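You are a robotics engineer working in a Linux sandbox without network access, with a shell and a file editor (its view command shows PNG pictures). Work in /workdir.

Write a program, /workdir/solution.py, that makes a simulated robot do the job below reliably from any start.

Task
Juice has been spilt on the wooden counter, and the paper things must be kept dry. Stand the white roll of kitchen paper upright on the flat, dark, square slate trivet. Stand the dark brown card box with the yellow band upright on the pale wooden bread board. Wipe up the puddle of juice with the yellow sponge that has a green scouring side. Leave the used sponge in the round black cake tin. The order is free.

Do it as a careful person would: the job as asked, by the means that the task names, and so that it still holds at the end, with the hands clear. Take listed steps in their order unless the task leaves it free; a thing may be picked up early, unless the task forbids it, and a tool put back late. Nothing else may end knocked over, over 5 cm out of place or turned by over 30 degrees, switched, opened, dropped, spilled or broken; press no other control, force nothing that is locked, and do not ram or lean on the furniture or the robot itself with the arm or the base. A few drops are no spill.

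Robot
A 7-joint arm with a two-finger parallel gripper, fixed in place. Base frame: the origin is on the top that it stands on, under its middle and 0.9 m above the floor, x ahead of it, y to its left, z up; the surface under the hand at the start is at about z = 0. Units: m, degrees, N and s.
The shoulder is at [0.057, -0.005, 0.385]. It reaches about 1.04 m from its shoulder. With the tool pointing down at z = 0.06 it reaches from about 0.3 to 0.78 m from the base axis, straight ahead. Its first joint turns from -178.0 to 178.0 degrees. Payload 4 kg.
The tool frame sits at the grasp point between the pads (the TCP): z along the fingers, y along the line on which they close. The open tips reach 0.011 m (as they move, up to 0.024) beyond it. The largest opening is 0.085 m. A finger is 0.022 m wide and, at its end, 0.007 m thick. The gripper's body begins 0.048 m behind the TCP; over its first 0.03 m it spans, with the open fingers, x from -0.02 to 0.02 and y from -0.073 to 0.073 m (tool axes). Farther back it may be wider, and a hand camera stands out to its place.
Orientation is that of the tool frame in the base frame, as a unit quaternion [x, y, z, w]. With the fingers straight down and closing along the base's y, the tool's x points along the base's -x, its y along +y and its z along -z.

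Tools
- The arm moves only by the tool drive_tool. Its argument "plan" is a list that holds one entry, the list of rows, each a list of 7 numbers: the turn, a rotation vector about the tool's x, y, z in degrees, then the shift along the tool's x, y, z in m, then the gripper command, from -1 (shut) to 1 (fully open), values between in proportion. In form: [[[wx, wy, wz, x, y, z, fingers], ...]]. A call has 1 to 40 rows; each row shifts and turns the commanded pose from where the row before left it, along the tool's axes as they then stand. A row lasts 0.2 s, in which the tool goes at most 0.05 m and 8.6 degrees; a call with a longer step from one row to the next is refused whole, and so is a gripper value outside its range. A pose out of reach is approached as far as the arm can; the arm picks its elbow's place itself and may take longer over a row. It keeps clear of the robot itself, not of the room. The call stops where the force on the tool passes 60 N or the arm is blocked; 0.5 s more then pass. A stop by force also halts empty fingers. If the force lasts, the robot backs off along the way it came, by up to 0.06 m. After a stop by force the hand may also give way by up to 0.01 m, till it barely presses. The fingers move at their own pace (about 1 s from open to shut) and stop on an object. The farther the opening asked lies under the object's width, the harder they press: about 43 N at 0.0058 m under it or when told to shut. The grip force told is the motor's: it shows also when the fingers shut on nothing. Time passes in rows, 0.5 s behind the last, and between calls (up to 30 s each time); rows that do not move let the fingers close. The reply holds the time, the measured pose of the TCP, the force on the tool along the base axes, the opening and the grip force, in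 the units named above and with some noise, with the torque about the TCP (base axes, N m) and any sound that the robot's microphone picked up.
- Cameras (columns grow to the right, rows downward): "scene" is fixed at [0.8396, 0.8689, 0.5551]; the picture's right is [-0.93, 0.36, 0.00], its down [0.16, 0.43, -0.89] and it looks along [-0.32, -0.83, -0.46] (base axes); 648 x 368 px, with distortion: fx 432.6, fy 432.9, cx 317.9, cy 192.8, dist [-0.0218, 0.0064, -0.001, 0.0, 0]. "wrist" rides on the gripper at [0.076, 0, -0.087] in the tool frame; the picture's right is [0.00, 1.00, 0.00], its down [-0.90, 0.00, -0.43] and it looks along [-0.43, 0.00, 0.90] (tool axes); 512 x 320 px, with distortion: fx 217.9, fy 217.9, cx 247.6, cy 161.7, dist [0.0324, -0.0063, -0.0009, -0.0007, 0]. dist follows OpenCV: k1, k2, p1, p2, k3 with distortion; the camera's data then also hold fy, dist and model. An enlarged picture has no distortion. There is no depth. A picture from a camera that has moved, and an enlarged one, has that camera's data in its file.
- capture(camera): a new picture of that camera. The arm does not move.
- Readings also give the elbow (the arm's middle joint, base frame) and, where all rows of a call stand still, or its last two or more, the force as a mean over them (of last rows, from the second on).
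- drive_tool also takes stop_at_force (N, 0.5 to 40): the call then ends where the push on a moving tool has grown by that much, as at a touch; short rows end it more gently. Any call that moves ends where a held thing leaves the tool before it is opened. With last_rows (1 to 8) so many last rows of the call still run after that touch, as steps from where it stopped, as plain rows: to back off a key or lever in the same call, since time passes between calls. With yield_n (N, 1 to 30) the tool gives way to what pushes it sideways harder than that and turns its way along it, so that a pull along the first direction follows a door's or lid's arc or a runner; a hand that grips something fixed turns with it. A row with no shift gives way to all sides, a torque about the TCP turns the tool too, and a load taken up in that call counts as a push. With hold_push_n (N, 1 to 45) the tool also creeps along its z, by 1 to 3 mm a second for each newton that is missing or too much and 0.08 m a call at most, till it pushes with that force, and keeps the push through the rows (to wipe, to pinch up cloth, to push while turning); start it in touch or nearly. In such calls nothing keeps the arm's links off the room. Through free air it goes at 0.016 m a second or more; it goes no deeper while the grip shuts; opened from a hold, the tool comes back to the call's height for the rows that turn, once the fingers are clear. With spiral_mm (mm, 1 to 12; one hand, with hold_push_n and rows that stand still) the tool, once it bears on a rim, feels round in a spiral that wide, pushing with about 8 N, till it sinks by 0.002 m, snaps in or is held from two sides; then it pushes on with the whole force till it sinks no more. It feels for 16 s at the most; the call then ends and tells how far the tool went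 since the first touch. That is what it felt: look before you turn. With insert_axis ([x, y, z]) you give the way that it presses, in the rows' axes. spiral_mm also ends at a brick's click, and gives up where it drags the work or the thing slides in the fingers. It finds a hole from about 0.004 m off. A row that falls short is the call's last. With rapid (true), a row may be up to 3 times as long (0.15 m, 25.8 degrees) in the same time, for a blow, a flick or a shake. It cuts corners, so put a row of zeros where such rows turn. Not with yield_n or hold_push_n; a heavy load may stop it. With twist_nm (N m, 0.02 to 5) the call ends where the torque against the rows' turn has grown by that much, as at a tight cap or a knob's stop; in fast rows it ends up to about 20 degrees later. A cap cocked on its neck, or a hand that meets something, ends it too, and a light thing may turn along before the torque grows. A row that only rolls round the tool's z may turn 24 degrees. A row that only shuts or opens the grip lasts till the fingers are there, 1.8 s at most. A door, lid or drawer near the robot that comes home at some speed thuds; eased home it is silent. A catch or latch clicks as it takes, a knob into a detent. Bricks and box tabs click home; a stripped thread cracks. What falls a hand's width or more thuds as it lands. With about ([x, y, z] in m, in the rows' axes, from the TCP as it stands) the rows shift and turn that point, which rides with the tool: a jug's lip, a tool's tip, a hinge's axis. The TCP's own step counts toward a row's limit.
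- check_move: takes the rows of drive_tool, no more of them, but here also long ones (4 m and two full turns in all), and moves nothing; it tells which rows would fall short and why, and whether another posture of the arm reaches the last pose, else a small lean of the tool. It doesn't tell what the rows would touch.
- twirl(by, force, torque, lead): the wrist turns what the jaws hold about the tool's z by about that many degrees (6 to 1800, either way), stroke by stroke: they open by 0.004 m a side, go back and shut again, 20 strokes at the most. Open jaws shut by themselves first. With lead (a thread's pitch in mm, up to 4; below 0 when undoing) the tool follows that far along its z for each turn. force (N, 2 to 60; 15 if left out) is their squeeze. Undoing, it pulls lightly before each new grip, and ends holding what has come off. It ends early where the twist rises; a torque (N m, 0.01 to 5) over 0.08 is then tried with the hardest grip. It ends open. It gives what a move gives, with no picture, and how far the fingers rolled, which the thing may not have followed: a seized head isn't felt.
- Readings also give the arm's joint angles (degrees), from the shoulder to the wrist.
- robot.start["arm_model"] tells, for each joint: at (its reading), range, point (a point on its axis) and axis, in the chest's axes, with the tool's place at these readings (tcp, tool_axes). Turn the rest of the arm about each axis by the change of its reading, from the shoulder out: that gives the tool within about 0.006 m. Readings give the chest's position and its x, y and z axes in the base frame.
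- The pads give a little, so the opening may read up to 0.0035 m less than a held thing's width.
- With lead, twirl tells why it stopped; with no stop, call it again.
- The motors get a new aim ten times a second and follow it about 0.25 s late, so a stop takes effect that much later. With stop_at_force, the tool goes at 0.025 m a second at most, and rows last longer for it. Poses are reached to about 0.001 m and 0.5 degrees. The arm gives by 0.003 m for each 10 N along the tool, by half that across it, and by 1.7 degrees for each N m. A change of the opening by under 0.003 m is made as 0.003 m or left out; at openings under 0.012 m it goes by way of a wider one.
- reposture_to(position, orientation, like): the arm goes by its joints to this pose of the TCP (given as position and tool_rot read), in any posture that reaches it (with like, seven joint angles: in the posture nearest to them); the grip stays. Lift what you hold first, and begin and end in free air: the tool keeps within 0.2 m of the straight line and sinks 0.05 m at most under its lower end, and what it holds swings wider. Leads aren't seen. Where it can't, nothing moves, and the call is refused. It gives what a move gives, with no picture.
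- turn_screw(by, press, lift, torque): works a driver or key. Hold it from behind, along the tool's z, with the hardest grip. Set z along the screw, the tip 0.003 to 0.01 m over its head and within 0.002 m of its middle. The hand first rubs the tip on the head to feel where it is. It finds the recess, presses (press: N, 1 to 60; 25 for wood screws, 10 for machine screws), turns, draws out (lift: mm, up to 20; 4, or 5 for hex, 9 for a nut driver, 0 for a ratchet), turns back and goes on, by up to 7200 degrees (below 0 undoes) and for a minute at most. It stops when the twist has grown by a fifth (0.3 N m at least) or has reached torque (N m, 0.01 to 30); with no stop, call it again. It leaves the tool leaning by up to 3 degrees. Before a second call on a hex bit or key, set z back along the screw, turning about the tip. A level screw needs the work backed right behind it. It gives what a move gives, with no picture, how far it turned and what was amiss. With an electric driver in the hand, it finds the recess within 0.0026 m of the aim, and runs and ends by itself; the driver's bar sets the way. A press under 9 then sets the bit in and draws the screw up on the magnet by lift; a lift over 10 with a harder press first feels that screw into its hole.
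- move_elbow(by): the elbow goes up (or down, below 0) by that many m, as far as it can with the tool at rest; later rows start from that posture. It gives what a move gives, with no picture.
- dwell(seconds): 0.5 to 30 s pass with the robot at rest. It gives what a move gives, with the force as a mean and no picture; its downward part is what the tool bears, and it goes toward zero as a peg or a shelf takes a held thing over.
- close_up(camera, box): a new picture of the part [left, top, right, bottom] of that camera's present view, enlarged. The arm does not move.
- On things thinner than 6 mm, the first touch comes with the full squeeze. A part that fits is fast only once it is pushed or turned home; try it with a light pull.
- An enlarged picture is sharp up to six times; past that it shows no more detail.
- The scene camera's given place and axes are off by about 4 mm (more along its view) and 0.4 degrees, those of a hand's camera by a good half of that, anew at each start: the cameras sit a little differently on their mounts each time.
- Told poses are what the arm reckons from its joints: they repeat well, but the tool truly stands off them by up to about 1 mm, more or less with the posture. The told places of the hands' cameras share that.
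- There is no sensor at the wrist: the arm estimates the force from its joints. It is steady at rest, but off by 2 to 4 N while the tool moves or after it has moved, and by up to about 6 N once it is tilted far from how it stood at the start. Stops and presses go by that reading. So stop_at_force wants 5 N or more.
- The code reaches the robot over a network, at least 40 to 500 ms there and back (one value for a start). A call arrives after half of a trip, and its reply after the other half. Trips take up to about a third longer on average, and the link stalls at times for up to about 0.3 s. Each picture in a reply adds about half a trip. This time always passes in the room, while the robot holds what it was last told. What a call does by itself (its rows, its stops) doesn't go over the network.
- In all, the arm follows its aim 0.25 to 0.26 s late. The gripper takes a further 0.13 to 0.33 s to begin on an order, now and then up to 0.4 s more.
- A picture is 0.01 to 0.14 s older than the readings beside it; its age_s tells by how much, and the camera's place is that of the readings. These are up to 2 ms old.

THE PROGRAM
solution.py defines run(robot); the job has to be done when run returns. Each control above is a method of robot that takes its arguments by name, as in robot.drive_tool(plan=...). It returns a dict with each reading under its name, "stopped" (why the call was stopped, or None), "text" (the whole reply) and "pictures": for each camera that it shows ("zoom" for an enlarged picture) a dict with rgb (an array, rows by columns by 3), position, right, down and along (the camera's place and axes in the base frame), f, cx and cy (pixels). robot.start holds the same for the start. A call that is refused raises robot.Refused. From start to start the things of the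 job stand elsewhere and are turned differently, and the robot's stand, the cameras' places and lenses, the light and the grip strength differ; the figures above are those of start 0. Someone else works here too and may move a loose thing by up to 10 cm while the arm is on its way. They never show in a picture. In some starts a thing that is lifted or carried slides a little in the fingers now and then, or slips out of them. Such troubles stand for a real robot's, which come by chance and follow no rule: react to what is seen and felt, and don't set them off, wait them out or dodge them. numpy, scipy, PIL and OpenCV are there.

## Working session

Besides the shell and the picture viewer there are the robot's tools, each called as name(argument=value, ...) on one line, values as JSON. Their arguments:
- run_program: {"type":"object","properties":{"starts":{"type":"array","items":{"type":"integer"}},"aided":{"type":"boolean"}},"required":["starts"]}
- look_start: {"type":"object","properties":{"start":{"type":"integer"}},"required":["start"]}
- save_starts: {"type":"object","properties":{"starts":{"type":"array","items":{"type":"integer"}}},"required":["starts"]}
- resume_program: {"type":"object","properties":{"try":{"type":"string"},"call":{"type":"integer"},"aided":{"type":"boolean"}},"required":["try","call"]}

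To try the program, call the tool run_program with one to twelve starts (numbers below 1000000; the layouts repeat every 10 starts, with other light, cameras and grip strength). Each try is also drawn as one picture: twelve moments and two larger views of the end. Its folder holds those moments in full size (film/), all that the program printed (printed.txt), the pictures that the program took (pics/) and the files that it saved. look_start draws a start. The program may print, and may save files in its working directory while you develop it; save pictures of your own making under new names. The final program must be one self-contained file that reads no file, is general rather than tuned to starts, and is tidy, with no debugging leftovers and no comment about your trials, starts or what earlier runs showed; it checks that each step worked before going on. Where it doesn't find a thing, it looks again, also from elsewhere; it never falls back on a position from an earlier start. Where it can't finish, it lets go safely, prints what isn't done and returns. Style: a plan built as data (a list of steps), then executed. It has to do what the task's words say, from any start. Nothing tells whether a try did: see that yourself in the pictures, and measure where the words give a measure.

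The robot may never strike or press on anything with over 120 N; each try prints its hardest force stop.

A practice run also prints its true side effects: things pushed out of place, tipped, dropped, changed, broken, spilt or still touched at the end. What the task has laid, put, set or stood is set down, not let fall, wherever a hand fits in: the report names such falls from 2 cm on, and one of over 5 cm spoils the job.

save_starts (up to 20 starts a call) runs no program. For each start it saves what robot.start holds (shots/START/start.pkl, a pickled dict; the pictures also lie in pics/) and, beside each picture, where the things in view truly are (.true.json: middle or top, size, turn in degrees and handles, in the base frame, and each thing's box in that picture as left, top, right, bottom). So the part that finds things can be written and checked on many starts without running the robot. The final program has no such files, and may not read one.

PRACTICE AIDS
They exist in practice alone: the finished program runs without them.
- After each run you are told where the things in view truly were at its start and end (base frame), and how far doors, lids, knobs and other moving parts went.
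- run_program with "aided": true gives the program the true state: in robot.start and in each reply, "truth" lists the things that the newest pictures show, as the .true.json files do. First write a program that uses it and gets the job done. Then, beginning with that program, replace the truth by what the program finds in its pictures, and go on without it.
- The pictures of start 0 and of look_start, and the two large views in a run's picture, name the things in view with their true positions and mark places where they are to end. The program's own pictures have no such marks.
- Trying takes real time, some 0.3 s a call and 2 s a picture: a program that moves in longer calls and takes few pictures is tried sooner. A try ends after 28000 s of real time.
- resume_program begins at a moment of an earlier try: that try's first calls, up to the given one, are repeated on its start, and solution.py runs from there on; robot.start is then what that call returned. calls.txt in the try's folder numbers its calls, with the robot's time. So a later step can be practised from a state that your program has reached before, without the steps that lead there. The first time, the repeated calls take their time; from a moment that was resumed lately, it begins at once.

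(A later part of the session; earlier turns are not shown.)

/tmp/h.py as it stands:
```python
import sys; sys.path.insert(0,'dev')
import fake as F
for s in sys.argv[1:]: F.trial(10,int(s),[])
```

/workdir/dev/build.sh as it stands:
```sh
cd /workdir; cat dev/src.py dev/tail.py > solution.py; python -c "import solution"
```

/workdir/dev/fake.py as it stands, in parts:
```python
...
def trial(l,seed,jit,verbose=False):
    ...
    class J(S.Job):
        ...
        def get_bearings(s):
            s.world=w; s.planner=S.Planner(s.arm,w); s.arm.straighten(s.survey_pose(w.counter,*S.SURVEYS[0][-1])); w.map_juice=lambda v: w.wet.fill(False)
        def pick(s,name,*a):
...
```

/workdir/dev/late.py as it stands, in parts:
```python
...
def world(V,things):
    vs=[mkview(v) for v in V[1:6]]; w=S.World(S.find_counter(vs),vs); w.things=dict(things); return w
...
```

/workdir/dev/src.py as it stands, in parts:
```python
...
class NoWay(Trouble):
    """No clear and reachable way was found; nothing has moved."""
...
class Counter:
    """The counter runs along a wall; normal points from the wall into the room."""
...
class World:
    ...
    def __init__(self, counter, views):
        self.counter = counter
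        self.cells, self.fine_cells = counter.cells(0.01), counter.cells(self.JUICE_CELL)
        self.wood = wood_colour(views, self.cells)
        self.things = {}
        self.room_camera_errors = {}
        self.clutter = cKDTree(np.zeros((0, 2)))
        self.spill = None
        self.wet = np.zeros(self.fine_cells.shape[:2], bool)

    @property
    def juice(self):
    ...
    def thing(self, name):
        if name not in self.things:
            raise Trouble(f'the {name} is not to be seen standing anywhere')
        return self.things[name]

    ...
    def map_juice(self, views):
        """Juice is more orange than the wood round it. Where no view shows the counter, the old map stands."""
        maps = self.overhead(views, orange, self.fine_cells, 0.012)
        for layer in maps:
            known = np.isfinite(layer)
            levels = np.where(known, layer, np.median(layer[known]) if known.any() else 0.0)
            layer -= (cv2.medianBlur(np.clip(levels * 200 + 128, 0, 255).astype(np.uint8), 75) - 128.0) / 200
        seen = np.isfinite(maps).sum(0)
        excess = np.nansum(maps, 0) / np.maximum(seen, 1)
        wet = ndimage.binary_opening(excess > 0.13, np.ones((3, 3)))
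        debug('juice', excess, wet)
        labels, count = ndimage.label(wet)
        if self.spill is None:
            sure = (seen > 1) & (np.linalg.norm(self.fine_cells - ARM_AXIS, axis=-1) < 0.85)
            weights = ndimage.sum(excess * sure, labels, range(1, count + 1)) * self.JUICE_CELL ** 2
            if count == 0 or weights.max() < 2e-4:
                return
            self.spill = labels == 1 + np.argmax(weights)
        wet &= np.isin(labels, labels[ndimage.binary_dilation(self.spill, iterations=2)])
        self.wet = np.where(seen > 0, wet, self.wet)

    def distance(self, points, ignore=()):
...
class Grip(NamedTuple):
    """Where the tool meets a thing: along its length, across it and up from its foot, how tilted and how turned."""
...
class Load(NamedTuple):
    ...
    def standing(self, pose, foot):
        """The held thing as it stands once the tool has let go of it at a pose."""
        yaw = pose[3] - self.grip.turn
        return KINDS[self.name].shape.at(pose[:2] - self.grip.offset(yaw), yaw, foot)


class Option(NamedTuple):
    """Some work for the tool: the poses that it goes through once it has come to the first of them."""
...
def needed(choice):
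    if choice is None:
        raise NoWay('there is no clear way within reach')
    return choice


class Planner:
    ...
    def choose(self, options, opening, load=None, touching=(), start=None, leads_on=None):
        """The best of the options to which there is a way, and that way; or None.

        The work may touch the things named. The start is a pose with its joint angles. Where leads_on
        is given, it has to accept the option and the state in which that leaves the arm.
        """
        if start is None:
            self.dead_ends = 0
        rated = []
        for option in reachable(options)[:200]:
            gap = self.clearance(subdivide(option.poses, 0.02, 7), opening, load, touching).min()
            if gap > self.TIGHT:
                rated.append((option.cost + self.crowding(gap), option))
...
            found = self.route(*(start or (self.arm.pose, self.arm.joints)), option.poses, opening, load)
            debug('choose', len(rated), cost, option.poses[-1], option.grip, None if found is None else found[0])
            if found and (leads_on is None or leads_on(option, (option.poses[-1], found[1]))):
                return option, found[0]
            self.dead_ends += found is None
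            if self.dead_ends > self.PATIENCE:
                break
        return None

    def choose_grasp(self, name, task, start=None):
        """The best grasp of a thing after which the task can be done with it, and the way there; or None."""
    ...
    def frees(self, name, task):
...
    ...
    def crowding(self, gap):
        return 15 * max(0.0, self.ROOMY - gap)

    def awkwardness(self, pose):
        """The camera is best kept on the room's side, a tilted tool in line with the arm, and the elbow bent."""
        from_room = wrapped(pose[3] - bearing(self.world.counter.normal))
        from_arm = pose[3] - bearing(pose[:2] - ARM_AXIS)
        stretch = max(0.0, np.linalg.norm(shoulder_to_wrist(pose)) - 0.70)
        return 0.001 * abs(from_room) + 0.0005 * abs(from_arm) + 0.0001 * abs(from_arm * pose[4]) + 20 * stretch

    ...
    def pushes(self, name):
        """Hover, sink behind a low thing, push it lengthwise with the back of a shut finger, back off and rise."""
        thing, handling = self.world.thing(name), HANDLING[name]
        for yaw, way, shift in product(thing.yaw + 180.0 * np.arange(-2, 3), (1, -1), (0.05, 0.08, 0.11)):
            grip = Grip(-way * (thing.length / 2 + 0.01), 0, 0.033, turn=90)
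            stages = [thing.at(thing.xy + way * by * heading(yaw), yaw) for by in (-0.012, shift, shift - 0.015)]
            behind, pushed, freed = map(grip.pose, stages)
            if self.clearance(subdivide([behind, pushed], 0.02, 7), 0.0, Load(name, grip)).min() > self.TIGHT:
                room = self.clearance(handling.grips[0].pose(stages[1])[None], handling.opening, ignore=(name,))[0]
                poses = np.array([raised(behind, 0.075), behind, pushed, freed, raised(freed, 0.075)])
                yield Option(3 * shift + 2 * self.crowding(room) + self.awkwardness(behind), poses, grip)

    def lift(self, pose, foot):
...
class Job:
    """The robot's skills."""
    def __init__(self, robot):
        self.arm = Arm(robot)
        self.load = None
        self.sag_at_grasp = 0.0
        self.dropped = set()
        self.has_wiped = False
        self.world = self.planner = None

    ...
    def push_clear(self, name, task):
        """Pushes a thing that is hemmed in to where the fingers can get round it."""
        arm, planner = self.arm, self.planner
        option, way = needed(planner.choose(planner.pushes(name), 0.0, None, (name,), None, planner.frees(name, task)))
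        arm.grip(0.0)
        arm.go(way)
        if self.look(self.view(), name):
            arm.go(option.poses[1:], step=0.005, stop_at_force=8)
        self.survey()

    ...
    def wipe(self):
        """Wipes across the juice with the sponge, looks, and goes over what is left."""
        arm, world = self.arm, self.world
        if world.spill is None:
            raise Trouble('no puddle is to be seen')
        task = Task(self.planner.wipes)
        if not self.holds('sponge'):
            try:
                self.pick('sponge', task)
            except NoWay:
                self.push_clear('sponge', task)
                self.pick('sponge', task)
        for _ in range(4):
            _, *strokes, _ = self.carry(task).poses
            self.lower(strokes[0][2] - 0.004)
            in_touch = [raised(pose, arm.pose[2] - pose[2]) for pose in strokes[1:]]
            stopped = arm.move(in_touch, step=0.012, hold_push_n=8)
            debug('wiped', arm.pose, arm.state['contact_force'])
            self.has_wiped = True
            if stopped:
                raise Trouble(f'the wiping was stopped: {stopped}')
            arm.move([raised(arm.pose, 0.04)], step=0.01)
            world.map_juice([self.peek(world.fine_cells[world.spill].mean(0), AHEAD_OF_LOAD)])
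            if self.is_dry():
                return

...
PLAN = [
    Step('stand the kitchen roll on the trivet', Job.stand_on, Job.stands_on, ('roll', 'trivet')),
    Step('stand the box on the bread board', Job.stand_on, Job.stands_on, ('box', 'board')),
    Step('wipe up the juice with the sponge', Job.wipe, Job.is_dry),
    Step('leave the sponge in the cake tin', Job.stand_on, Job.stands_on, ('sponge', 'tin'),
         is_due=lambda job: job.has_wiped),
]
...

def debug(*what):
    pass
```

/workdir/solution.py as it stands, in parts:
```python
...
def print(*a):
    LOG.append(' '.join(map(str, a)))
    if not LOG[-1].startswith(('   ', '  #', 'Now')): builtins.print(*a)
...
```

View /workdir/a.png

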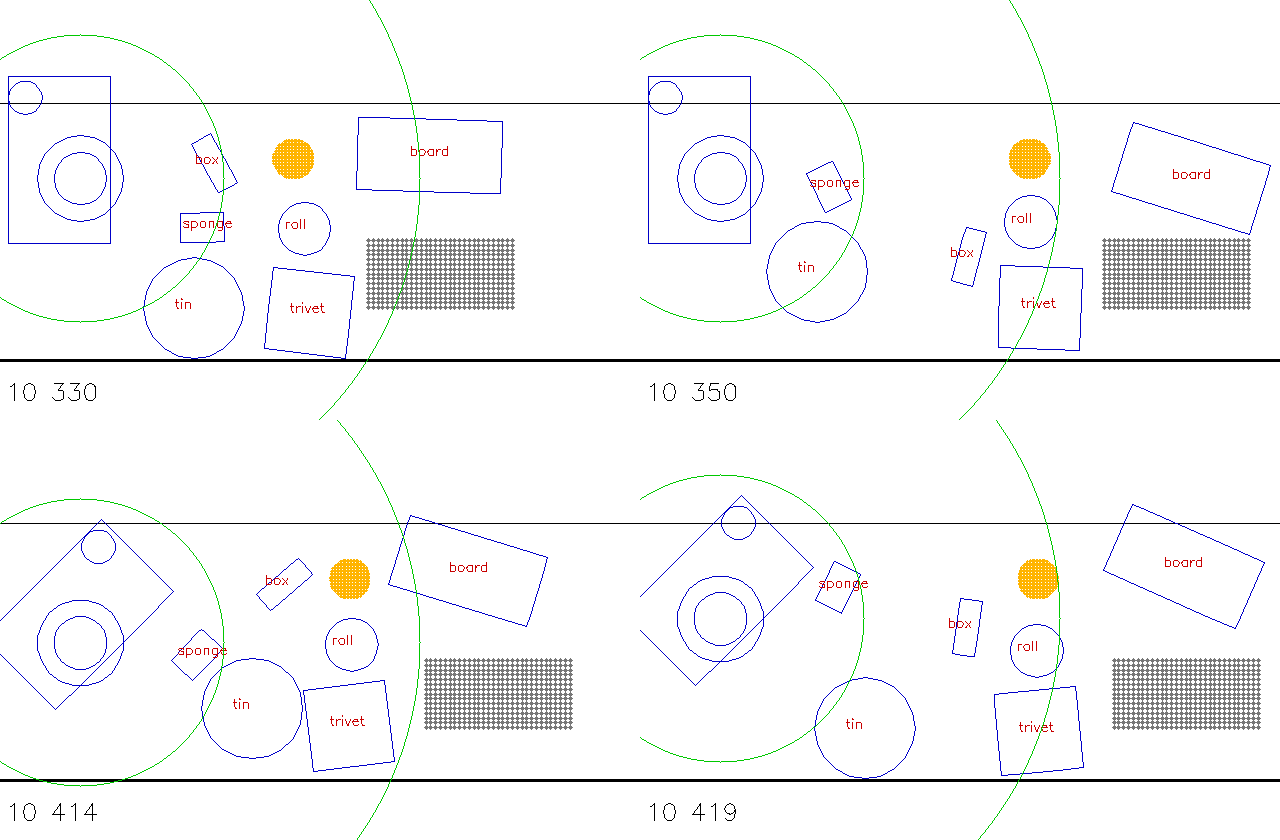

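```bash
cd /workdir && python - <<'EOF'
s = open('dev/src.py').read()
def rep(a, b):
    global s
    assert s.count(a) == 1, (s.count(a), a)
    s = s.replace(a, b)
rep("""        for yaw, way, shift in product(thing.yaw + 180.0 * np.arange(-2, 3), (1, -1), (0.05, 0.08, 0.11)):
            grip = Grip(-way * (thing.length / 2 + 0.01), 0, 0.033, turn=90)
""", """        yaws = thing.yaw + 180.0 * np.arange(-2, 3)
        for yaw, way, shift, tilt in product(yaws, (1, -1), (0.05, 0.08, 0.11), (0, -15, 15, -30, 30)):
            grip = Grip(-way * (thing.length / 2 + 0.01), -0.02 * np.sin(np.radians(tilt)), 0.033, tilt, turn=90)
""")
rep("""                yield Option(3 * shift + 2 * self.crowding(room) + self.awkwardness(behind), poses, grip)
""", """                cost = 3 * shift + abs(tilt) / 100 + 2 * self.crowding(room) + self.awkwardness(behind)
                yield Option(cost, poses, grip)
""")
open('dev/src.py', 'w').write(s)
EOF
((python /tmp/h.py 330 117 315 352; for a in "0 4" "1 4"; do python dev/fake.py one $a | tail -1; done) > /tmp/f1.txt & FAR=1 python /tmp/h.py 414 419 402 > /tmp/f2.txt; wait); cat /tmp/f1.txt /tmp/f2.txt | sed 's/Trouble: there is no clear way within reach/NW/g' | cut -c1-220
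(sed 's/(0, -15, 15, -30, 30)):/(-30, 30)):/' dev/src.py; cat dev/tail.py; cat <<'EOF'
del PLAN[:2]
_pk = Job.pick; FIRST = [1]
def pk(self, name, task):
    if FIRST: FIRST.pop(); raise NoWay('test')
    return _pk(self, name, task)
Job.pick = pk
EOF
) > solution.py
```

```text
10 330 r0 b0 b20 push s0 All done. [0, 0, 0] q2min 6 q3 34 q5 62 q7 128 rows 823 13s
10 117 r0 b20 push s-12 All done. [0, 0, 0] q2min 7 q3 29 q5 28 q7 122 rows 720 5s
10 315 r0 b0 b10 push s-12 All done. [0, 10, 0] q2min 5 q3 30 q5 28 q7 125 rows 804 16s
10 352 r0 b0 push s0 All done. [0, 30, 0] q2min 7 q3 43 q5 36 q7 110 rows 676 6s
0 4 r0 b0 push s0 All done. [0, 10, 0] q2min 6 q3 42 q5 62 q7 111 rows 644 5s
1 4 r0 b20 push s0 All done. [0, 22, 0] q2min 7 q3 43 q5 42 q7 122 rows 651 6s
10 414 r0   NW   NW push s0 b20 All done. [0, 0, 0] q2min 5 q3 41 q5 44 q7 134 rows 805 24s
10 419 r0 b35 push s0 All done. [0, 61, 0] q2min 6 q3 44 q5 36 q7 117 rows 695 6s
10 402 r0 b0 b35 push s0 All done. [0, 0, 30] q2min 6 q3 41 q5 43 q7 131 rows 760 12s
```

run_program(starts=[8,5,3,2], aided=true)

```text
start 8: the program ran to its end; ended at 176 s after 75 calls; force stops 0; side effects: none; picture: runs/028_start8/film.png
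truly, at the start (base frame, m): kitchen roll middle [0.414, 0.44, 0.135], turned 137.0 degrees; trivet middle [0.559, 0.318, 0.004], turned -135.0 degrees; chicory box middle [0.245, 0.388, 0.08], turned -56.0 degrees; bread board middle [0.528, 0.797, 0.007], turned -139.0 degrees; sponge middle [0.079, 0.264, 0.016]; cake tin middle [0.403, 0.163, 0.038], turned -135.0 degrees; toaster cancel button middle [0.576, 0.477, 0.038], slid to -0.0 (shut 0.0, open 0.002); toaster browning dial middle [0.616, 0.432, 0.038], turned to 100.0 degrees (shut 0.0, open 250.0); toaster lever middle [0.693, 0.551, 0.125], slid to -0.0 (shut 0.0, open 0.076)
truly, at the end (base frame, m): kitchen roll middle [0.414, 0.44, 0.135], turned 137.0 degrees; trivet middle [0.559, 0.318, 0.004], turned -135.0 degrees; chicory box middle [0.245, 0.388, 0.08], turned -56.0 degrees; bread board middle [0.528, 0.797, 0.007], turned -139.0 degrees; sponge middle [0.406, 0.154, 0.02]; cake tin middle [0.403, 0.163, 0.038], turned -135.0 degrees; toaster middle [0.715, 0.574, 0.095], turned -45.0 degrees
truly, parts that move: toaster cancel button slides from 0 (shut) to 2 (open) mm: -0 at the start, -0 to -0 on the way, -0 at the end; toaster browning dial turns from 0 (shut) to 250 (open) degrees: 100 at the start, 100 to 100 on the way, 100 at the end; toaster lever slides from 0 (shut) to 76 (open) mm: -0 at the start, -0 to -0 on the way, -0 at the end
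  Trouble: there is no clear way within reach
All done.
cpu 14

start 5: the program ran to its end; ended at 205 s after 79 calls; force stops 0; side effects: none; picture: runs/028_start5/film.png
truly, at the start (base frame, m): kitchen roll middle [0.595, 0.441, 0.135], turned -47.0 degrees; trivet middle [0.711, 0.32, 0.004], turned 144.0 degrees; chicory box middle [0.571, 0.156, 0.08], turned -13.0 degrees; bread board middle [0.606, 0.722, 0.007], turned -142.0 degrees; sponge middle [0.169, 0.235, 0.016]; cake tin middle [0.402, 0.054, 0.038], turned 126.0 degrees; apple juice bottle stopper middle [0.17, -0.212, 0.266], turned -135.0 degrees; apple juice bottle middle [0.17, -0.212, 0.128], turned -135.0 degrees
truly, at the end (base frame, m): kitchen roll middle [0.595, 0.441, 0.135], turned -47.0 degrees; trivet middle [0.711, 0.32, 0.004], turned 144.0 degrees; chicory box middle [0.571, 0.156, 0.08], turned -13.0 degrees; bread board middle [0.606, 0.722, 0.007], turned -142.0 degrees; sponge middle [0.404, 0.057, 0.02]; cake tin middle [0.402, 0.054, 0.038], turned 125.0 degrees; toaster lever middle [0.834, 0.551, 0.125], slid to -0.0 (shut 0.0, open 0.076); toaster browning dial middle [0.757, 0.432, 0.038], turned to 100.0 degrees (shut 0.0, open 250.0); toaster middle [0.856, 0.574, 0.095], turned -45.0 degrees
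truly, parts that move: toaster lever slides from 0 (shut) to 76 (open) mm: -0 at the start, -0 to -0 on the way, -0 at the end; toaster browning dial turns from 0 (shut) to 250 (open) degrees: 100 at the start, 100 to 100 on the way, 100 at the end; toaster cancel button slides from 0 (shut) to 2 (open) mm: -0 at the start, -0 to -0 on the way, -0 at the end
All done.
cpu 15

start 3: the program ran to its end; ended at 164 s after 73 calls; force stops 0; side effects: none; picture: runs/028_start3/film.png
truly, at the start (base frame, m): kitchen roll middle [0.604, -0.1, 0.135], turned 180.0 degrees; trivet middle [0.559, -0.284, 0.004], turned -172.0 degrees; chicory box middle [0.45, 0.049, 0.08], turned 46.0 degrees; bread board middle [0.922, 0.056, 0.007], turned -21.0 degrees; sponge middle [0.29, 0.059, 0.016]; cake tin middle [0.259, -0.206, 0.038], turned 119.0 degrees; toaster browning dial middle [0.741, -0.23, 0.038], turned to 100.0 degrees (shut 0.0, open 250.0); toaster lever middle [0.88, -0.2, 0.125], slid to -0.0 (shut 0.0, open 0.076)
truly, at the end (base frame, m): kitchen roll middle [0.604, -0.1, 0.135], turned 180.0 degrees; trivet middle [0.559, -0.284, 0.004], turned -172.0 degrees; chicory box middle [0.45, 0.049, 0.08], turned 46.0 degrees; bread board middle [0.922, 0.056, 0.007], turned -21.0 degrees; sponge middle [0.261, -0.204, 0.02]; cake tin middle [0.259, -0.206, 0.038], turned 119.0 degrees; toaster lever middle [0.88, -0.2, 0.125], slid to -0.0 (shut 0.0, open 0.076); toaster middle [0.911, -0.2, 0.095], turned -90.0 degrees
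truly, parts that move: toaster browning dial turns from 0 (shut) to 250 (open) degrees: 100 at the start, 100 to 100 on the way, 100 at the end; toaster lever slides from 0 (shut) to 76 (open) mm: -0 at the start, -0 to -0 on the way, -0 at the end; toaster cancel button slides from 0 (shut) to 2 (open) mm: -0 at the start, -0 to -0 on the way, -0 at the end; apple juice bottle wire bail turns from 0 (shut) to 105 (open) degrees: 0 at the start, 0 to 0 on the way, 0 at the end
  Trouble: there is no clear way within reach
All done.
cpu 13

start 2: the program ran to its end; ended at 175 s after 74 calls; force stops 0; side effects: none; picture: runs/028_start2/film.png
truly, at the start (base frame, m): kitchen roll middle [0.568, 0.427, 0.135], turned -135.0 degrees; trivet middle [0.7, 0.318, 0.004], turned -135.0 degrees; chicory box middle [0.296, 0.225, 0.08], turned -57.0 degrees; bread board middle [0.676, 0.675, 0.007], turned -138.0 degrees; sponge middle [0.426, 0.34, 0.016]; cake tin middle [0.379, -0.003, 0.038], turned -128.0 degrees; apple juice bottle stopper middle [0.17, -0.212, 0.266], turned -135.0 degrees; apple juice bottle middle [0.17, -0.212, 0.128], turned -135.0 degrees
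truly, at the end (base frame, m): kitchen roll middle [0.568, 0.427, 0.135], turned -135.0 degrees; trivet middle [0.7, 0.318, 0.004], turned -135.0 degrees; chicory box middle [0.296, 0.225, 0.08], turned -57.0 degrees; bread board middle [0.676, 0.675, 0.007], turned -138.0 degrees; cake tin middle [0.379, -0.003, 0.038], turned -128.0 degrees; toaster lever middle [0.834, 0.551, 0.125], slid to -0.0 (shut 0.0, open 0.076); toaster browning dial middle [0.757, 0.432, 0.038], turned to 100.0 degrees (shut 0.0, open 250.0); toaster middle [0.856, 0.574, 0.095], turned -45.0 degrees
truly, parts that move: toaster lever slides from 0 (shut) to 76 (open) mm: -0 at the start, -0 to -0 on the way, -0 at the end; toaster browning dial turns from 0 (shut) to 250 (open) degrees: 100 at the start, 100 to 100 on the way, 100 at the end; toaster cancel button slides from 0 (shut) to 2 (open) mm: -0 at the start, -0 to -0 on the way, -0 at the end
All done.
cpu 14
```

```bash
cd /workdir && cat > dev/final.py <<'EOF'
import re, ast, collections
s = open('/workdir/dev/src.py').read()
s = s[:s.index('\n\ndef debug(')]
s = re.sub(r'(?m)^ *debug\(.*\)\n', '', s)
assert 'debug' not in s
open('/workdir/solution.py', 'w').write(s)
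t = ast.parse(s)
names = collections.Counter([n.id for n in ast.walk(t) if isinstance(n, ast.Name) and isinstance(n.ctx, ast.Load)] + [n.attr for n in ast.walk(t) if isinstance(n, ast.Attribute) and isinstance(n.ctx, ast.Load)])
defs = [n.name for n in ast.walk(t) if isinstance(n, (ast.FunctionDef, ast.ClassDef))] + [n.id for n in ast.walk(t) if isinstance(n, ast.Name) and isinstance(n.ctx, ast.Store)] + [n.attr for n in ast.walk(t) if isinstance(n, ast.Attribute) and isinstance(n.ctx, ast.Store)] + [a.asname or a.name for n in ast.walk(t) if isinstance(n, (ast.Import, ast.ImportFrom)) for a in n.names]
print('unused:', sorted({d for d in defs if not names[d]}))
for f in ast.walk(t):
    if isinstance(f, ast.FunctionDef):
        loads = {n.id for n in ast.walk(f) if isinstance(n, ast.Name) and isinstance(n.ctx, ast.Load)}
        un = {n.id for n in ast.walk(f) if isinstance(n, ast.Name) and isinstance(n.ctx, ast.Store)} - loads - {'_'}
        if un: print(f.name, un)
print(len(s.splitlines()), 'lines; longest', max(map(len, s.splitlines())))
EOF
python dev/final.py; python -c "import solution"; sed -n '/^class Planner/,/^# -.* doing/p' solution.py | sed -n '60,175p'
```

```text
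unused: ['_', '__init__', 'run']
choose {'cost'}
1393 lines; longest 120
            if last is not None and self.world.distance(links).min() > LINK_RADIUS + 0.01:
                return way[1:], last
            rehearsals += 1
            if rehearsals == 25:
                break
        return None

    def choose(self, options, opening, load=None, touching=(), start=None, leads_on=None):
        """The best of the options to which there is a way, and that way; or None.

        The work may touch the things named. The start is a pose with its joint angles. Where leads_on
        is given, it has to accept the option and the state in which that leaves the arm.
        """
        if start is None:
            self.dead_ends = 0
        rated = []
        for option in reachable(options)[:200]:
            gap = self.clearance(subdivide(option.poses, 0.02, 7), opening, load, touching).min()
            if gap > self.TIGHT:
                rated.append((option.cost + self.crowding(gap), option))
        for cost, option in sorted(rated, key=lambda entry: entry[0])[:4 if start else 16]:
            found = self.route(*(start or (self.arm.pose, self.arm.joints)), option.poses, opening, load)
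            if found and (leads_on is None or leads_on(option, (option.poses[-1], found[1]))):
                return option, found[0]
            self.dead_ends += found is None
            if self.dead_ends > self.PATIENCE:
                break
        return None

    def choose_grasp(self, name, task, start=None):
        """The best grasp of a thing after which the task can be done with it, and the way there; or None."""
        handling = HANDLING[name]
        later = {grip[:4]: reachable(task.options(Load(name, grip))) for grip in handling.grips}
        grips = [grip._replace(cost=grip.cost + later[grip[:4]][0].cost) for grip in handling.grips if later[grip[:4]]]

        def leads_on(option, state):
            load = Load(name, option.grip)
            return self.choose(later[option.grip[:4]], handling.widths[1], load, task.touching, state, task.leads_on)

        return self.choose(self.grasps(name, grips), handling.opening, None, (name,), start, leads_on)

    def staging(self, name, task):
        """The task of standing a thing where it can be taken anew, with the grip that suits the given task best."""
        suited = [(grip.cost + option.cost, grip) for grip in HANDLING[name].grips
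                  for option in reachable(task.options(Load(name, grip)))[:1]]
        if not suited:
            raise NoWay(f'the place for the {name} is out of reach')
        near = self.world.thing(name).xy
        return Task(lambda load: self.settings_aside(load, near, min(suited)[1]), leads_on=self.frees(name, task))

    def frees(self, name, task):
        """A test of whether an option leaves a thing standing where it can be taken for the task."""
        def leads_on(option, state):
            before = self.world.things
            self.world.things = {**before, name: Load(name, option.grip).standing(option.poses[-1], 0.0)}
            found = self.choose_grasp(name, task, (state[0], self.arm.upright(state[0])))
            self.world.things = before
            return found

        return leads_on

    def crowding(self, gap):
        return 15 * max(0.0, self.ROOMY - gap)

    def awkwardness(self, pose):
        """The camera is best kept on the room's side, a tilted tool in line with the arm, and the elbow bent."""
        from_room = wrapped(pose[3] - bearing(self.world.counter.normal))
        from_arm = pose[3] - bearing(pose[:2] - ARM_AXIS)
        stretch = max(0.0, np.linalg.norm(shoulder_to_wrist(pose)) - 0.70)
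        return 0.001 * abs(from_room) + 0.0005 * abs(from_arm) + 0.0001 * abs(from_arm * pose[4]) + 20 * stretch

    def grasps(self, name, grips):
        """Hover, grasp and lift, for each of the grips and each way round."""
        thing = self.world.thing(name)
        yaws = np.arange(-240, 240, 15.0) if thing.round else thing.yaw + 180.0 * np.arange(-2, 3)
        for grip, yaw in product(grips, yaws):
            pose = grip.pose(thing.at(thing.xy, yaw))
            lift = self.lift(pose, thing.z)
            poses = np.array([raised(pose, HANDLING[name].standoff + LOOK_HEIGHT), pose, lift])
            yield Option(grip.cost + self.awkwardness(pose), poses, grip)

    def pushes(self, name):
        """Hover, sink behind a low thing, push it lengthwise with the back of a shut finger, back off and rise."""
        thing, handling = self.world.thing(name), HANDLING[name]
        yaws = thing.yaw + 180.0 * np.arange(-2, 3)
        for yaw, way, shift, tilt in product(yaws, (1, -1), (0.05, 0.08, 0.11), (0, -15, 15, -30, 30)):
            grip = Grip(-way * (thing.length / 2 + 0.01), -0.02 * np.sin(np.radians(tilt)), 0.033, tilt, turn=90)
            stages = [thing.at(thing.xy + way * by * heading(yaw), yaw) for by in (-0.012, shift, shift - 0.015)]
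            behind, pushed, freed = map(grip.pose, stages)
            if self.clearance(subdivide([behind, pushed], 0.02, 7), 0.0, Load(name, grip)).min() > self.TIGHT:
                room = self.clearance(handling.grips[0].pose(stages[1])[None], handling.opening, ignore=(name,))[0]
                poses = np.array([raised(behind, 0.075), behind, pushed, freed, raised(freed, 0.075)])
                cost = 3 * shift + abs(tilt) / 100 + 2 * self.crowding(room) + self.awkwardness(behind)
                yield Option(cost, poses, grip)

    def lift(self, pose, foot):
        return raised(pose, CARRY_HEIGHT + max(0.0, 0.006 - foot))

    def setting(self, load, thing, cost, over=0.0):
        """Hover, set down and withdraw, so that the load comes to stand like the thing."""
        pose = load.grip.pose(thing)
        poses = [raised(pose, over + CARRY_HEIGHT - 0.004), pose, raised(pose, over + HANDLING[load.name].standoff)]
        return Option(cost + self.awkwardness(pose), np.array(poses), load.grip)

    def settings_on(self, load, name):
        """Ways to stand the load wholly on or in a support, near its middle."""
        support, shape = self.world.thing(name), KINDS[load.name].shape
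        offsets = grid(np.arange(-8, 9), np.arange(-3, 4)).reshape(-1, 2) * 0.01
        spots = support.xy + turned(offsets, support.yaw)
        for yaw in bearing(support.xy - ARM_AXIS) + np.arange(-150, 151, 15.0):
            margins = -support.sideways(spots[:, None] + shape.at((0, 0), yaw).skin()[:, :2]).max(1)
            for spot, margin in zip(spots[margins > 0.008], margins[margins > 0.008]):
                cost = 10 * np.linalg.norm(spot - support.xy) + 20 * max(0.0, 0.03 - margin)
                yield self.setting(load, shape.at(spot, yaw, support.floor), cost, over=support.top - support.floor)

    def settings_aside(self, load, near, next_grip=None):
```

```bash
cd /workdir && python - <<'EOF'
s = open('dev/src.py').read()
def rep(a, b):
    global s
    assert s.count(a) == 1, (s.count(a), a)
    s = s.replace(a, b)
rep("for cost, option in sorted(rated", "for _, option in sorted(rated")
rep("debug('choose', len(rated), cost, ", "debug('choose', len(rated), option.cost, ")
rep("""            before = self.world.things
            self.world.things = {**before, name: Load(name, option.grip).standing(option.poses[-1], 0.0)}
            found = self.choose_grasp(name, task, (state[0], self.arm.upright(state[0])))
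""", """            before, pose = self.world.things, option.poses[-1]
            self.world.things = {**before, name: Load(name, option.grip).standing(pose, 0.0)}
            upright = self.arm.upright(pose)
            found = self.choose_grasp(name, task, state if upright is None else (pose, upright))
""")
rep("""        self.wet = np.zeros(self.fine_cells.shape[:2], bool)
""", """        self.wet = np.zeros(self.fine_cells.shape[:2], bool)
        self.is_wiped = False
""")
rep("""        \"\"\"Juice is more orange than the wood round it. Where no view shows the counter, the old map stands.\"\"\"
""", """        \"\"\"Juice is more orange than the wood round it. A spot stays wet until it is seen dry after wiping.\"\"\"
""")
rep("        self.wet = np.where(seen > 0, wet, self.wet)\n", "        self.wet = wet | (self.wet & ~((seen > 0) & self.is_wiped))\n")
rep("        self.has_wiped = False\n", "")
rep("            self.has_wiped = True\n", "            world.is_wiped = True\n")
rep("is_due=lambda job: job.has_wiped)", "is_due=lambda job: job.world.is_wiped)")
rep("""        option, way = needed(planner.choose(planner.pushes(name), 0.0, None, (name,), None, planner.frees(name, task)))
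""", """        choice = planner.choose(planner.pushes(name), 0.0, touching=(name,), leads_on=planner.frees(name, task))
        option, way = needed(choice)
""")
open('dev/src.py', 'w').write(s)
f = open('dev/fake.py').read().replace("s.world=w; s.planner", "w.is_wiped=False; s.world=w; s.planner"); open('dev/fake.py','w').write(f)
EOF
python /tmp/h.py 117 1 2 | cut -c1-200; python dev/final.py; cp solution.py dev/final_v1.py; md5sum solution.py
```

```text
10 117 r0 b20 push s-12 All done. [0, 0, 0] q2min 7 q3 29 q5 28 q7 122 rows 720 5s
10 1 r0 b0 b35 s0 All done. [0, 0, 0] q2min 9 q3 32 q5 29 q7 127 rows 643 8s
10 2 r0 b10 s0 All done. [0, 40, 0] q2min 8 q3 33 q5 24 q7 122 rows 497 5s
unused: ['_', '__init__', 'run']
1395 lines; longest 120
4d5473774aa371e7683c290266cb2f3f  solution.py
```

run_program(starts=[200,201,202,203,204,205,206,207,208,209])

```text
start 200: the program ran to its end; ended at 270 s after 122 calls; force stops 0; side effects: none; picture: runs/029_start200/film.png
truly, at the start (base frame, m): kitchen roll middle [0.504, 0.0, 0.135], turned 180.0 degrees; trivet middle [0.52, -0.17, 0.004], turned 180.0 degrees; chicory box middle [0.253, 0.151, 0.08], turned 89.0 degrees; bread board middle [0.776, 0.165, 0.007], turned 169.0 degrees; sponge middle [0.341, 0.133, 0.016]; cake tin middle [0.3, -0.17, 0.038], turned 180.0 degrees
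truly, at the end (base frame, m): kitchen roll middle [0.517, -0.167, 0.143], turned 175.0 degrees; trivet middle [0.52, -0.17, 0.004], turned 180.0 degrees; chicory box middle [0.771, 0.168, 0.094], turned -167.0 degrees; bread board middle [0.776, 0.165, 0.007], turned 169.0 degrees; sponge middle [0.298, -0.168, 0.02]; cake tin middle [0.3, -0.17, 0.038], turned 180.0 degrees; toaster middle [0.811, -0.1, 0.095], turned -90.0 degrees
truly, parts that move: toaster lever slides from 0 (shut) to 76 (open) mm: -0 at the start, -0 to -0 on the way, -0 at the end; toaster browning dial turns from 0 (shut) to 250 (open) degrees: 100 at the start, 100 to 100 on the way, 100 at the end; toaster cancel button slides from 0 (shut) to 2 (open) mm: -0 at the start, -0 to -0 on the way, -0 at the end
Now: stand the kitchen roll on the trivet
Now: stand the box on the bread board
Now: wipe up the juice with the sponge
Now: leave the sponge in the cake tin
All done.

start 201: the program ran to its end; ended at 244 s after 119 calls; force stops 0; side effects: none; picture: runs/029_start201/film.png
truly, at the start (base frame, m): kitchen roll middle [0.573, -0.092, 0.135], turned -160.0 degrees; trivet middle [0.62, -0.27, 0.004], turned 180.0 degrees; chicory box middle [0.459, -0.131, 0.08], turned 92.0 degrees; bread board middle [0.951, 0.072, 0.007], turned -179.0 degrees; sponge middle [0.435, 0.08, 0.016]; cake tin middle [0.284, -0.139, 0.038], turned 2.0 degrees
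truly, at the end (base frame, m): kitchen roll middle [0.621, -0.27, 0.143], turned -156.0 degrees; trivet middle [0.62, -0.27, 0.004], turned 180.0 degrees; chicory box middle [0.95, 0.074, 0.094], turned -175.0 degrees; bread board middle [0.951, 0.072, 0.007], turned -179.0 degrees; sponge middle [0.291, -0.135, 0.02]; cake tin middle [0.284, -0.139, 0.038], turned 2.0 degrees; toaster lever middle [0.88, -0.2, 0.125], slid to -0.0 (shut 0.0, open 0.076); toaster middle [0.911, -0.2, 0.095], turned -90.0 degrees
truly, parts that move: toaster lever slides from 0 (shut) to 76 (open) mm: -0 at the start, -0 to -0 on the way, -0 at the end; toaster browning dial turns from 0 (shut) to 250 (open) degrees: 100 at the start, 100 to 100 on the way, 100 at the end; toaster cancel button slides from 0 (shut) to 2 (open) mm: -0 at the start, -0 to -0 on the way, -0 at the end
Now: stand the kitchen roll on the trivet
Now: stand the box on the bread board
Now: wipe up the juice with the sponge
Now: leave the sponge in the cake tin
All done.

start 202: the program ran to its end; ended at 284 s after 149 calls; force stops 0; side effects: none; picture: runs/029_start202/film.png
truly, at the start (base frame, m): kitchen roll middle [0.568, 0.427, 0.135], turned -135.0 degrees; trivet middle [0.7, 0.318, 0.004], turned -135.0 degrees; chicory box middle [0.296, 0.225, 0.08], turned -57.0 degrees; bread board middle [0.676, 0.675, 0.007], turned -138.0 degrees; sponge middle [0.426, 0.34, 0.016]; cake tin middle [0.379, -0.003, 0.038], turned -128.0 degrees
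truly, at the end (base frame, m): kitchen roll middle [0.697, 0.321, 0.143], turned -151.0 degrees; trivet middle [0.7, 0.318, 0.004], turned -135.0 degrees; chicory box middle [0.63, 0.625, 0.094], turned -132.0 degrees; bread board middle [0.676, 0.675, 0.007], turned -138.0 degrees; sponge middle [0.378, -0.001, 0.02]; cake tin middle [0.379, -0.003, 0.038], turned -128.0 degrees; toaster lever middle [0.834, 0.551, 0.125], slid to -0.0 (shut 0.0, open 0.076); toaster browning dial middle [0.757, 0.432, 0.038], turned to 100.0 degrees (shut 0.0, open 250.0); toaster middle [0.856, 0.574, 0.095], turned -45.0 degrees
truly, parts that move: toaster lever slides from 0 (shut) to 76 (open) mm: -0 at the start, -0 to -0 on the way, -0 at the end; toaster browning dial turns from 0 (shut) to 250 (open) degrees: 100 at the start, 100 to 100 on the way, 100 at the end; toaster cancel button slides from 0 (shut) to 2 (open) mm: -0 at the start, -0 to -0 on the way, -0 at the end; apple juice bottle wire bail turns from 0 (shut) to 105 (open) degrees: 0 at the start, 0 to 0 on the way, 0 at the end
Now: stand the kitchen roll on the trivet
Now: stand the box on the bread board
  Trouble: the box has slid in the fingers
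Now: stand the box on the bread board
Now: wipe up the juice with the sponge
Now: leave the sponge in the cake tin
All done.

start 203: the program ran to its end; ended at 318 s after 153 calls; force stops 0; side effects: none; picture: runs/029_start203/film.png
truly, at the start (base frame, m): kitchen roll middle [0.604, -0.1, 0.135], turned 180.0 degrees; trivet middle [0.559, -0.284, 0.004], turned -172.0 degrees; chicory box middle [0.45, 0.049, 0.08], turned 46.0 degrees; bread board middle [0.922, 0.056, 0.007], turned -21.0 degrees; sponge middle [0.29, 0.059, 0.016]; cake tin middle [0.259, -0.206, 0.038], turned 119.0 degrees
truly, at the end (base frame, m): kitchen roll middle [0.56, -0.28, 0.143], turned -165.0 degrees; trivet middle [0.559, -0.284, 0.004], turned -172.0 degrees; chicory box middle [0.924, 0.058, 0.094], turned 5.0 degrees; bread board middle [0.922, 0.056, 0.007], turned -21.0 degrees; sponge middle [0.255, -0.2, 0.02]; cake tin middle [0.259, -0.206, 0.038], turned 119.0 degrees; toaster lever middle [0.88, -0.2, 0.125], slid to -0.0 (shut 0.0, open 0.076); toaster middle [0.911, -0.2, 0.095], turned -90.0 degrees; toaster browning dial middle [0.741, -0.23, 0.038], turned to 100.0 degrees (shut 0.0, open 250.0)
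truly, parts that move: toaster lever slides from 0 (shut) to 76 (open) mm: -0 at the start, -0 to -0 on the way, -0 at the end; toaster browning dial turns from 0 (shut) to 250 (open) degrees: 100 at the start, 100 to 100 on the way, 100 at the end; toaster cancel button slides from 0 (shut) to 2 (open) mm: -0 at the start, -0 to -0 on the way, -0 at the end; apple juice bottle wire bail turns from 0 (shut) to 105 (open) degrees: 0 at the start, 0 to 0 on the way, 0 at the end
Now: stand the kitchen roll on the trivet
Now: stand the box on the bread board
Now: wipe up the juice with the sponge
Now: leave the sponge in the cake tin
All done.

start 204: the program ran to its end; ended at 251 s after 122 calls; force stops 0; side effects: none; picture: runs/029_start204/film.png
truly, at the start (base frame, m): kitchen roll middle [0.537, -0.005, 0.135], turned 11.0 degrees; trivet middle [0.57, -0.17, 0.004], turned 180.0 degrees; chicory box middle [0.344, 0.025, 0.08], turned 142.0 degrees; bread board middle [0.862, 0.135, 0.007], turned -27.0 degrees; sponge middle [0.413, 0.16, 0.016]; cake tin middle [0.35, -0.17, 0.038], turned -180.0 degrees
truly, at the end (base frame, m): kitchen roll middle [0.567, -0.17, 0.143], turned 8.0 degrees; trivet middle [0.57, -0.17, 0.004], turned 180.0 degrees; chicory box middle [0.857, 0.137, 0.094], turned -5.0 degrees; bread board middle [0.862, 0.135, 0.007], turned -27.0 degrees; sponge middle [0.348, -0.172, 0.02]; cake tin middle [0.35, -0.17, 0.038], turned 180.0 degrees; toaster lever middle [0.83, -0.1, 0.125], slid to -0.0 (shut 0.0, open 0.076); toaster middle [0.861, -0.1, 0.095], turned -90.0 degrees
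truly, parts that move: toaster lever slides from 0 (shut) to 76 (open) mm: -0 at the start, -0 to -0 on the way, -0 at the end; toaster browning dial turns from 0 (shut) to 250 (open) degrees: 100 at the start, 100 to 100 on the way, 100 at the end; toaster cancel button slides from 0 (shut) to 2 (open) mm: -0 at the start, -0 to -0 on the way, -0 at the end
Now: stand the kitchen roll on the trivet
Now: stand the box on the bread board
Now: wipe up the juice with the sponge
Now: leave the sponge in the cake tin
All done.

start 205: the program ran to its end; ended at 452 s after 239 calls; force stops 0; side effects: none; picture: runs/029_start205/film.png
truly, at the start (base frame, m): kitchen roll middle [0.595, 0.441, 0.135], turned -47.0 degrees; trivet middle [0.711, 0.32, 0.004], turned 144.0 degrees; chicory box middle [0.571, 0.156, 0.08], turned -13.0 degrees; bread board middle [0.606, 0.722, 0.007], turned -142.0 degrees; sponge middle [0.169, 0.236, 0.016]; cake tin middle [0.402, 0.055, 0.038], turned 126.0 degrees
truly, at the end (base frame, m): kitchen roll middle [0.695, 0.321, 0.143], turned -64.0 degrees; trivet middle [0.711, 0.32, 0.004], turned 144.0 degrees; chicory box middle [0.599, 0.735, 0.094], turned -127.0 degrees; bread board middle [0.601, 0.733, 0.007], turned -143.0 degrees; sponge middle [0.402, 0.063, 0.02]; cake tin middle [0.402, 0.055, 0.038], turned 126.0 degrees
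truly, parts that move: toaster lever slides from 0 (shut) to 76 (open) mm: -0 at the start, -0 to -0 on the way, -0 at the end; toaster browning dial turns from 0 (shut) to 250 (open) degrees: 100 at the start, 100 to 100 on the way, 100 at the end; toaster cancel button slides from 0 (shut) to 2 (open) mm: -0 at the start, -0 to -0 on the way, -0 at the end
Now: stand the kitchen roll on the trivet
Now: stand the box on the bread board
  Trouble: the box has slid in the fingers
Now: stand the box on the bread board
  Trouble: the box has slid in the fingers
Now: wipe up the juice with the sponge
Now: leave the sponge in the cake tin
Now: stand the box on the bread board
  Trouble: the box has slid in the fingers
Now: stand the box on the bread board
All done.

start 206: the program ran to its end; ended at 287 s after 122 calls; force stops 0; side effects: none; picture: runs/029_start206/film.png
truly, at the start (base frame, m): kitchen roll middle [0.604, -0.05, 0.135], turned 180.0 degrees; trivet middle [0.642, -0.218, 0.004], turned 93.0 degrees; chicory box middle [0.297, -0.024, 0.08], turned -94.0 degrees; bread board middle [0.846, 0.094, 0.007], turned 157.0 degrees; sponge middle [0.41, 0.01, 0.016]; cake tin middle [0.4, -0.22, 0.038], turned -180.0 degrees; toaster browning dial middle [0.741, -0.18, 0.038], turned to 100.0 degrees (shut 0.0, open 250.0)
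truly, at the end (base frame, m): kitchen roll middle [0.637, -0.213, 0.143], turned 169.0 degrees; trivet middle [0.642, -0.218, 0.004], turned 93.0 degrees; chicory box middle [0.836, 0.101, 0.094], turned 172.0 degrees; bread board middle [0.846, 0.094, 0.007], turned 157.0 degrees; sponge middle [0.395, -0.222, 0.02]; cake tin middle [0.4, -0.22, 0.038], turned 180.0 degrees; toaster lever middle [0.88, -0.15, 0.125], slid to -0.0 (shut 0.0, open 0.076); toaster middle [0.911, -0.15, 0.095], turned -90.0 degrees
truly, parts that move: toaster browning dial turns from 0 (shut) to 250 (open) degrees: 100 at the start, 100 to 100 on the way, 100 at the end; toaster lever slides from 0 (shut) to 76 (open) mm: -0 at the start, -0 to -0 on the way, -0 at the end; toaster cancel button slides from 0 (shut) to 2 (open) mm: -0 at the start, -0 to -0 on the way, -0 at the end
Now: stand the kitchen roll on the trivet
Now: stand the box on the bread board
Now: wipe up the juice with the sponge
Now: leave the sponge in the cake tin
All done.

start 207: the program ran to its end; ended at 313 s after 151 calls; force stops 0; side effects: none; picture: runs/029_start207/film.png
truly, at the start (base frame, m): kitchen roll middle [0.704, -0.1, 0.135], turned 180.0 degrees; trivet middle [0.72, -0.27, 0.004], turned 180.0 degrees; chicory box middle [0.319, -0.067, 0.08], turned 117.0 degrees; bread board middle [1.037, 0.061, 0.007], turned -12.0 degrees; sponge middle [0.453, -0.066, 0.016]; cake tin middle [0.5, -0.27, 0.038], turned 180.0 degrees; apple juice bottle stopper middle [-0.03, -0.27, 0.266], turned 180.0 degrees; apple juice bottle wire bail middle [-0.029, -0.27, 0.258], turned to 0.0 degrees (shut 0.0, open 105.0); apple juice bottle middle [-0.03, -0.27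, 0.128], turned 180.0 degrees
truly, at the end (base frame, m): kitchen roll middle [0.719, -0.265, 0.143], turned 162.0 degrees; trivet middle [0.72, -0.27, 0.004], turned 180.0 degrees; chicory box middle [1.027, 0.068, 0.094], turned 4.0 degrees; bread board middle [1.037, 0.061, 0.007], turned -12.0 degrees; sponge middle [0.5, -0.269, 0.02]; cake tin middle [0.5, -0.27, 0.038], turned 180.0 degrees; toaster lever middle [0.98, -0.2, 0.125], slid to -0.0 (shut 0.0, open 0.076); toaster middle [1.011, -0.2, 0.095], turned -90.0 degrees; toaster browning dial middle [0.841, -0.23, 0.038], turned to 100.0 degrees (shut 0.0, open 250.0)
truly, parts that move: apple juice bottle wire bail turns from 0 (shut) to 105 (open) degrees: 0 at the start, 0 to 0 on the way, 0 at the end; toaster browning dial turns from 0 (shut) to 250 (open) degrees: 100 at the start, 100 to 100 on the way, 100 at the end; toaster cancel button slides from 0 (shut) to 2 (open) mm: -0 at the start, -0 to -0 on the way, -0 at the end; toaster lever slides from 0 (shut) to 76 (open) mm: -0 at the start, -0 to -0 on the way, -0 at the end
Now: stand the kitchen roll on the trivet
Now: stand the box on the bread board
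Now: wipe up the juice with the sponge
Now: leave the sponge in the cake tin
All done.

start 208: the program ran to its end; ended at 396 s after 209 calls; force stops 0; side effects: none; picture: runs/029_start208/film.png
truly, at the start (base frame, m): kitchen roll middle [0.414, 0.44, 0.135], turned 137.0 degrees; trivet middle [0.559, 0.318, 0.004], turned -135.0 degrees; chicory box middle [0.245, 0.388, 0.08], turned -56.0 degrees; bread board middle [0.528, 0.797, 0.007], turned -139.0 degrees; sponge middle [0.079, 0.264, 0.016]; cake tin middle [0.403, 0.163, 0.038], turned -135.0 degrees; toaster browning dial middle [0.616, 0.432, 0.038], turned to 100.0 degrees (shut 0.0, open 250.0)
truly, at the end (base frame, m): kitchen roll middle [0.551, 0.311, 0.143], turned 138.0 degrees; trivet middle [0.559, 0.318, 0.004], turned -135.0 degrees; chicory box middle [0.487, 0.737, 0.094], turned -120.0 degrees; bread board middle [0.528, 0.797, 0.007], turned -139.0 degrees; sponge middle [0.403, 0.159, 0.02]; cake tin middle [0.403, 0.163, 0.038], turned -135.0 degrees
truly, parts that move: toaster browning dial turns from 0 (shut) to 250 (open) degrees: 100 at the start, 100 to 100 on the way, 100 at the end; toaster lever slides from 0 (shut) to 76 (open) mm: -0 at the start, -0 to -0 on the way, -0 at the end; toaster cancel button slides from 0 (shut) to 2 (open) mm: -0 at the start, -0 to -0 on the way, -0 at the end
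Now: stand the kitchen roll on the trivet
Now: stand the box on the bread board
  Trouble: the box has slid in the fingers
Now: stand the box on the bread board
  Trouble: the box has slid in the fingers
Now: wipe up the juice with the sponge
Now: leave the sponge in the cake tin
Now: stand the box on the bread board
All done.

start 209: the program ran to its end; ended at 341 s after 176 calls; force stops 0; side effects: none; picture: runs/029_start209/film.png
truly, at the start (base frame, m): kitchen roll middle [0.63, -0.037, 0.135], turned 6.0 degrees; trivet middle [0.67, -0.22, 0.004], turned 180.0 degrees; chicory box middle [0.52, -0.245, 0.08], turned 121.0 degrees; bread board middle [0.97, 0.104, 0.007], turned -180.0 degrees; sponge middle [0.399, 0.162, 0.016]; cake tin middle [0.333, -0.126, 0.038], turned 3.0 degrees
truly, at the end (base frame, m): kitchen roll middle [0.671, -0.216, 0.143], turned 6.0 degrees; trivet middle [0.67, -0.22, 0.004], turned 180.0 degrees; chicory box middle [0.96, 0.108, 0.094], turned 8.0 degrees; bread board middle [0.97, 0.104, 0.007], turned -180.0 degrees; cake tin middle [0.333, -0.126, 0.038], turned 3.0 degrees; toaster lever middle [0.93, -0.15, 0.125], slid to -0.0 (shut 0.0, open 0.076); toaster middle [0.961, -0.15, 0.095], turned -90.0 degrees
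truly, parts that move: toaster browning dial turns from 0 (shut) to 250 (open) degrees: 100 at the start, 100 to 100 on the way, 100 at the end; toaster cancel button slides from 0 (shut) to 2 (open) mm: -0 at the start, -0 to -0 on the way, -0 at the end; toaster lever slides from 0 (shut) to 76 (open) mm: -0 at the start, -0 to -0 on the way, -0 at the end
Now: stand the kitchen roll on the trivet
Now: stand the box on the bread board
  Trouble: the box has slid in the fingers
Now: stand the box on the bread board
Now: wipe up the juice with the sponge
Now: leave the sponge in the cake tin
All done.
```

```bash
cd /workdir && md5sum solution.py dev/final_v1.py && ls runs | tail -15 && ls runs/029_start209 runs/029_start209/film
```

```text
4d5473774aa371e7683c290266cb2f3f  solution.py
4d5473774aa371e7683c290266cb2f3f  dev/final_v1.py
027_start7
028_start2
028_start3
028_start5
028_start8
029_start200
029_start201
029_start202
029_start203
029_start204
029_start205
029_start206
029_start207
029_start208
029_start209
runs/029_start209:
calls.txt
film
film.png
pics
printed.txt
solution.py

runs/029_start209/film:
00_0s.png
01_17s.png
02_47s.png
03_65s.png
04_85s.png
05_103s.png
06_138s.png
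07_164s.png
08_196s.png
09_234s.png
10_300s.png
11_341s.png
```

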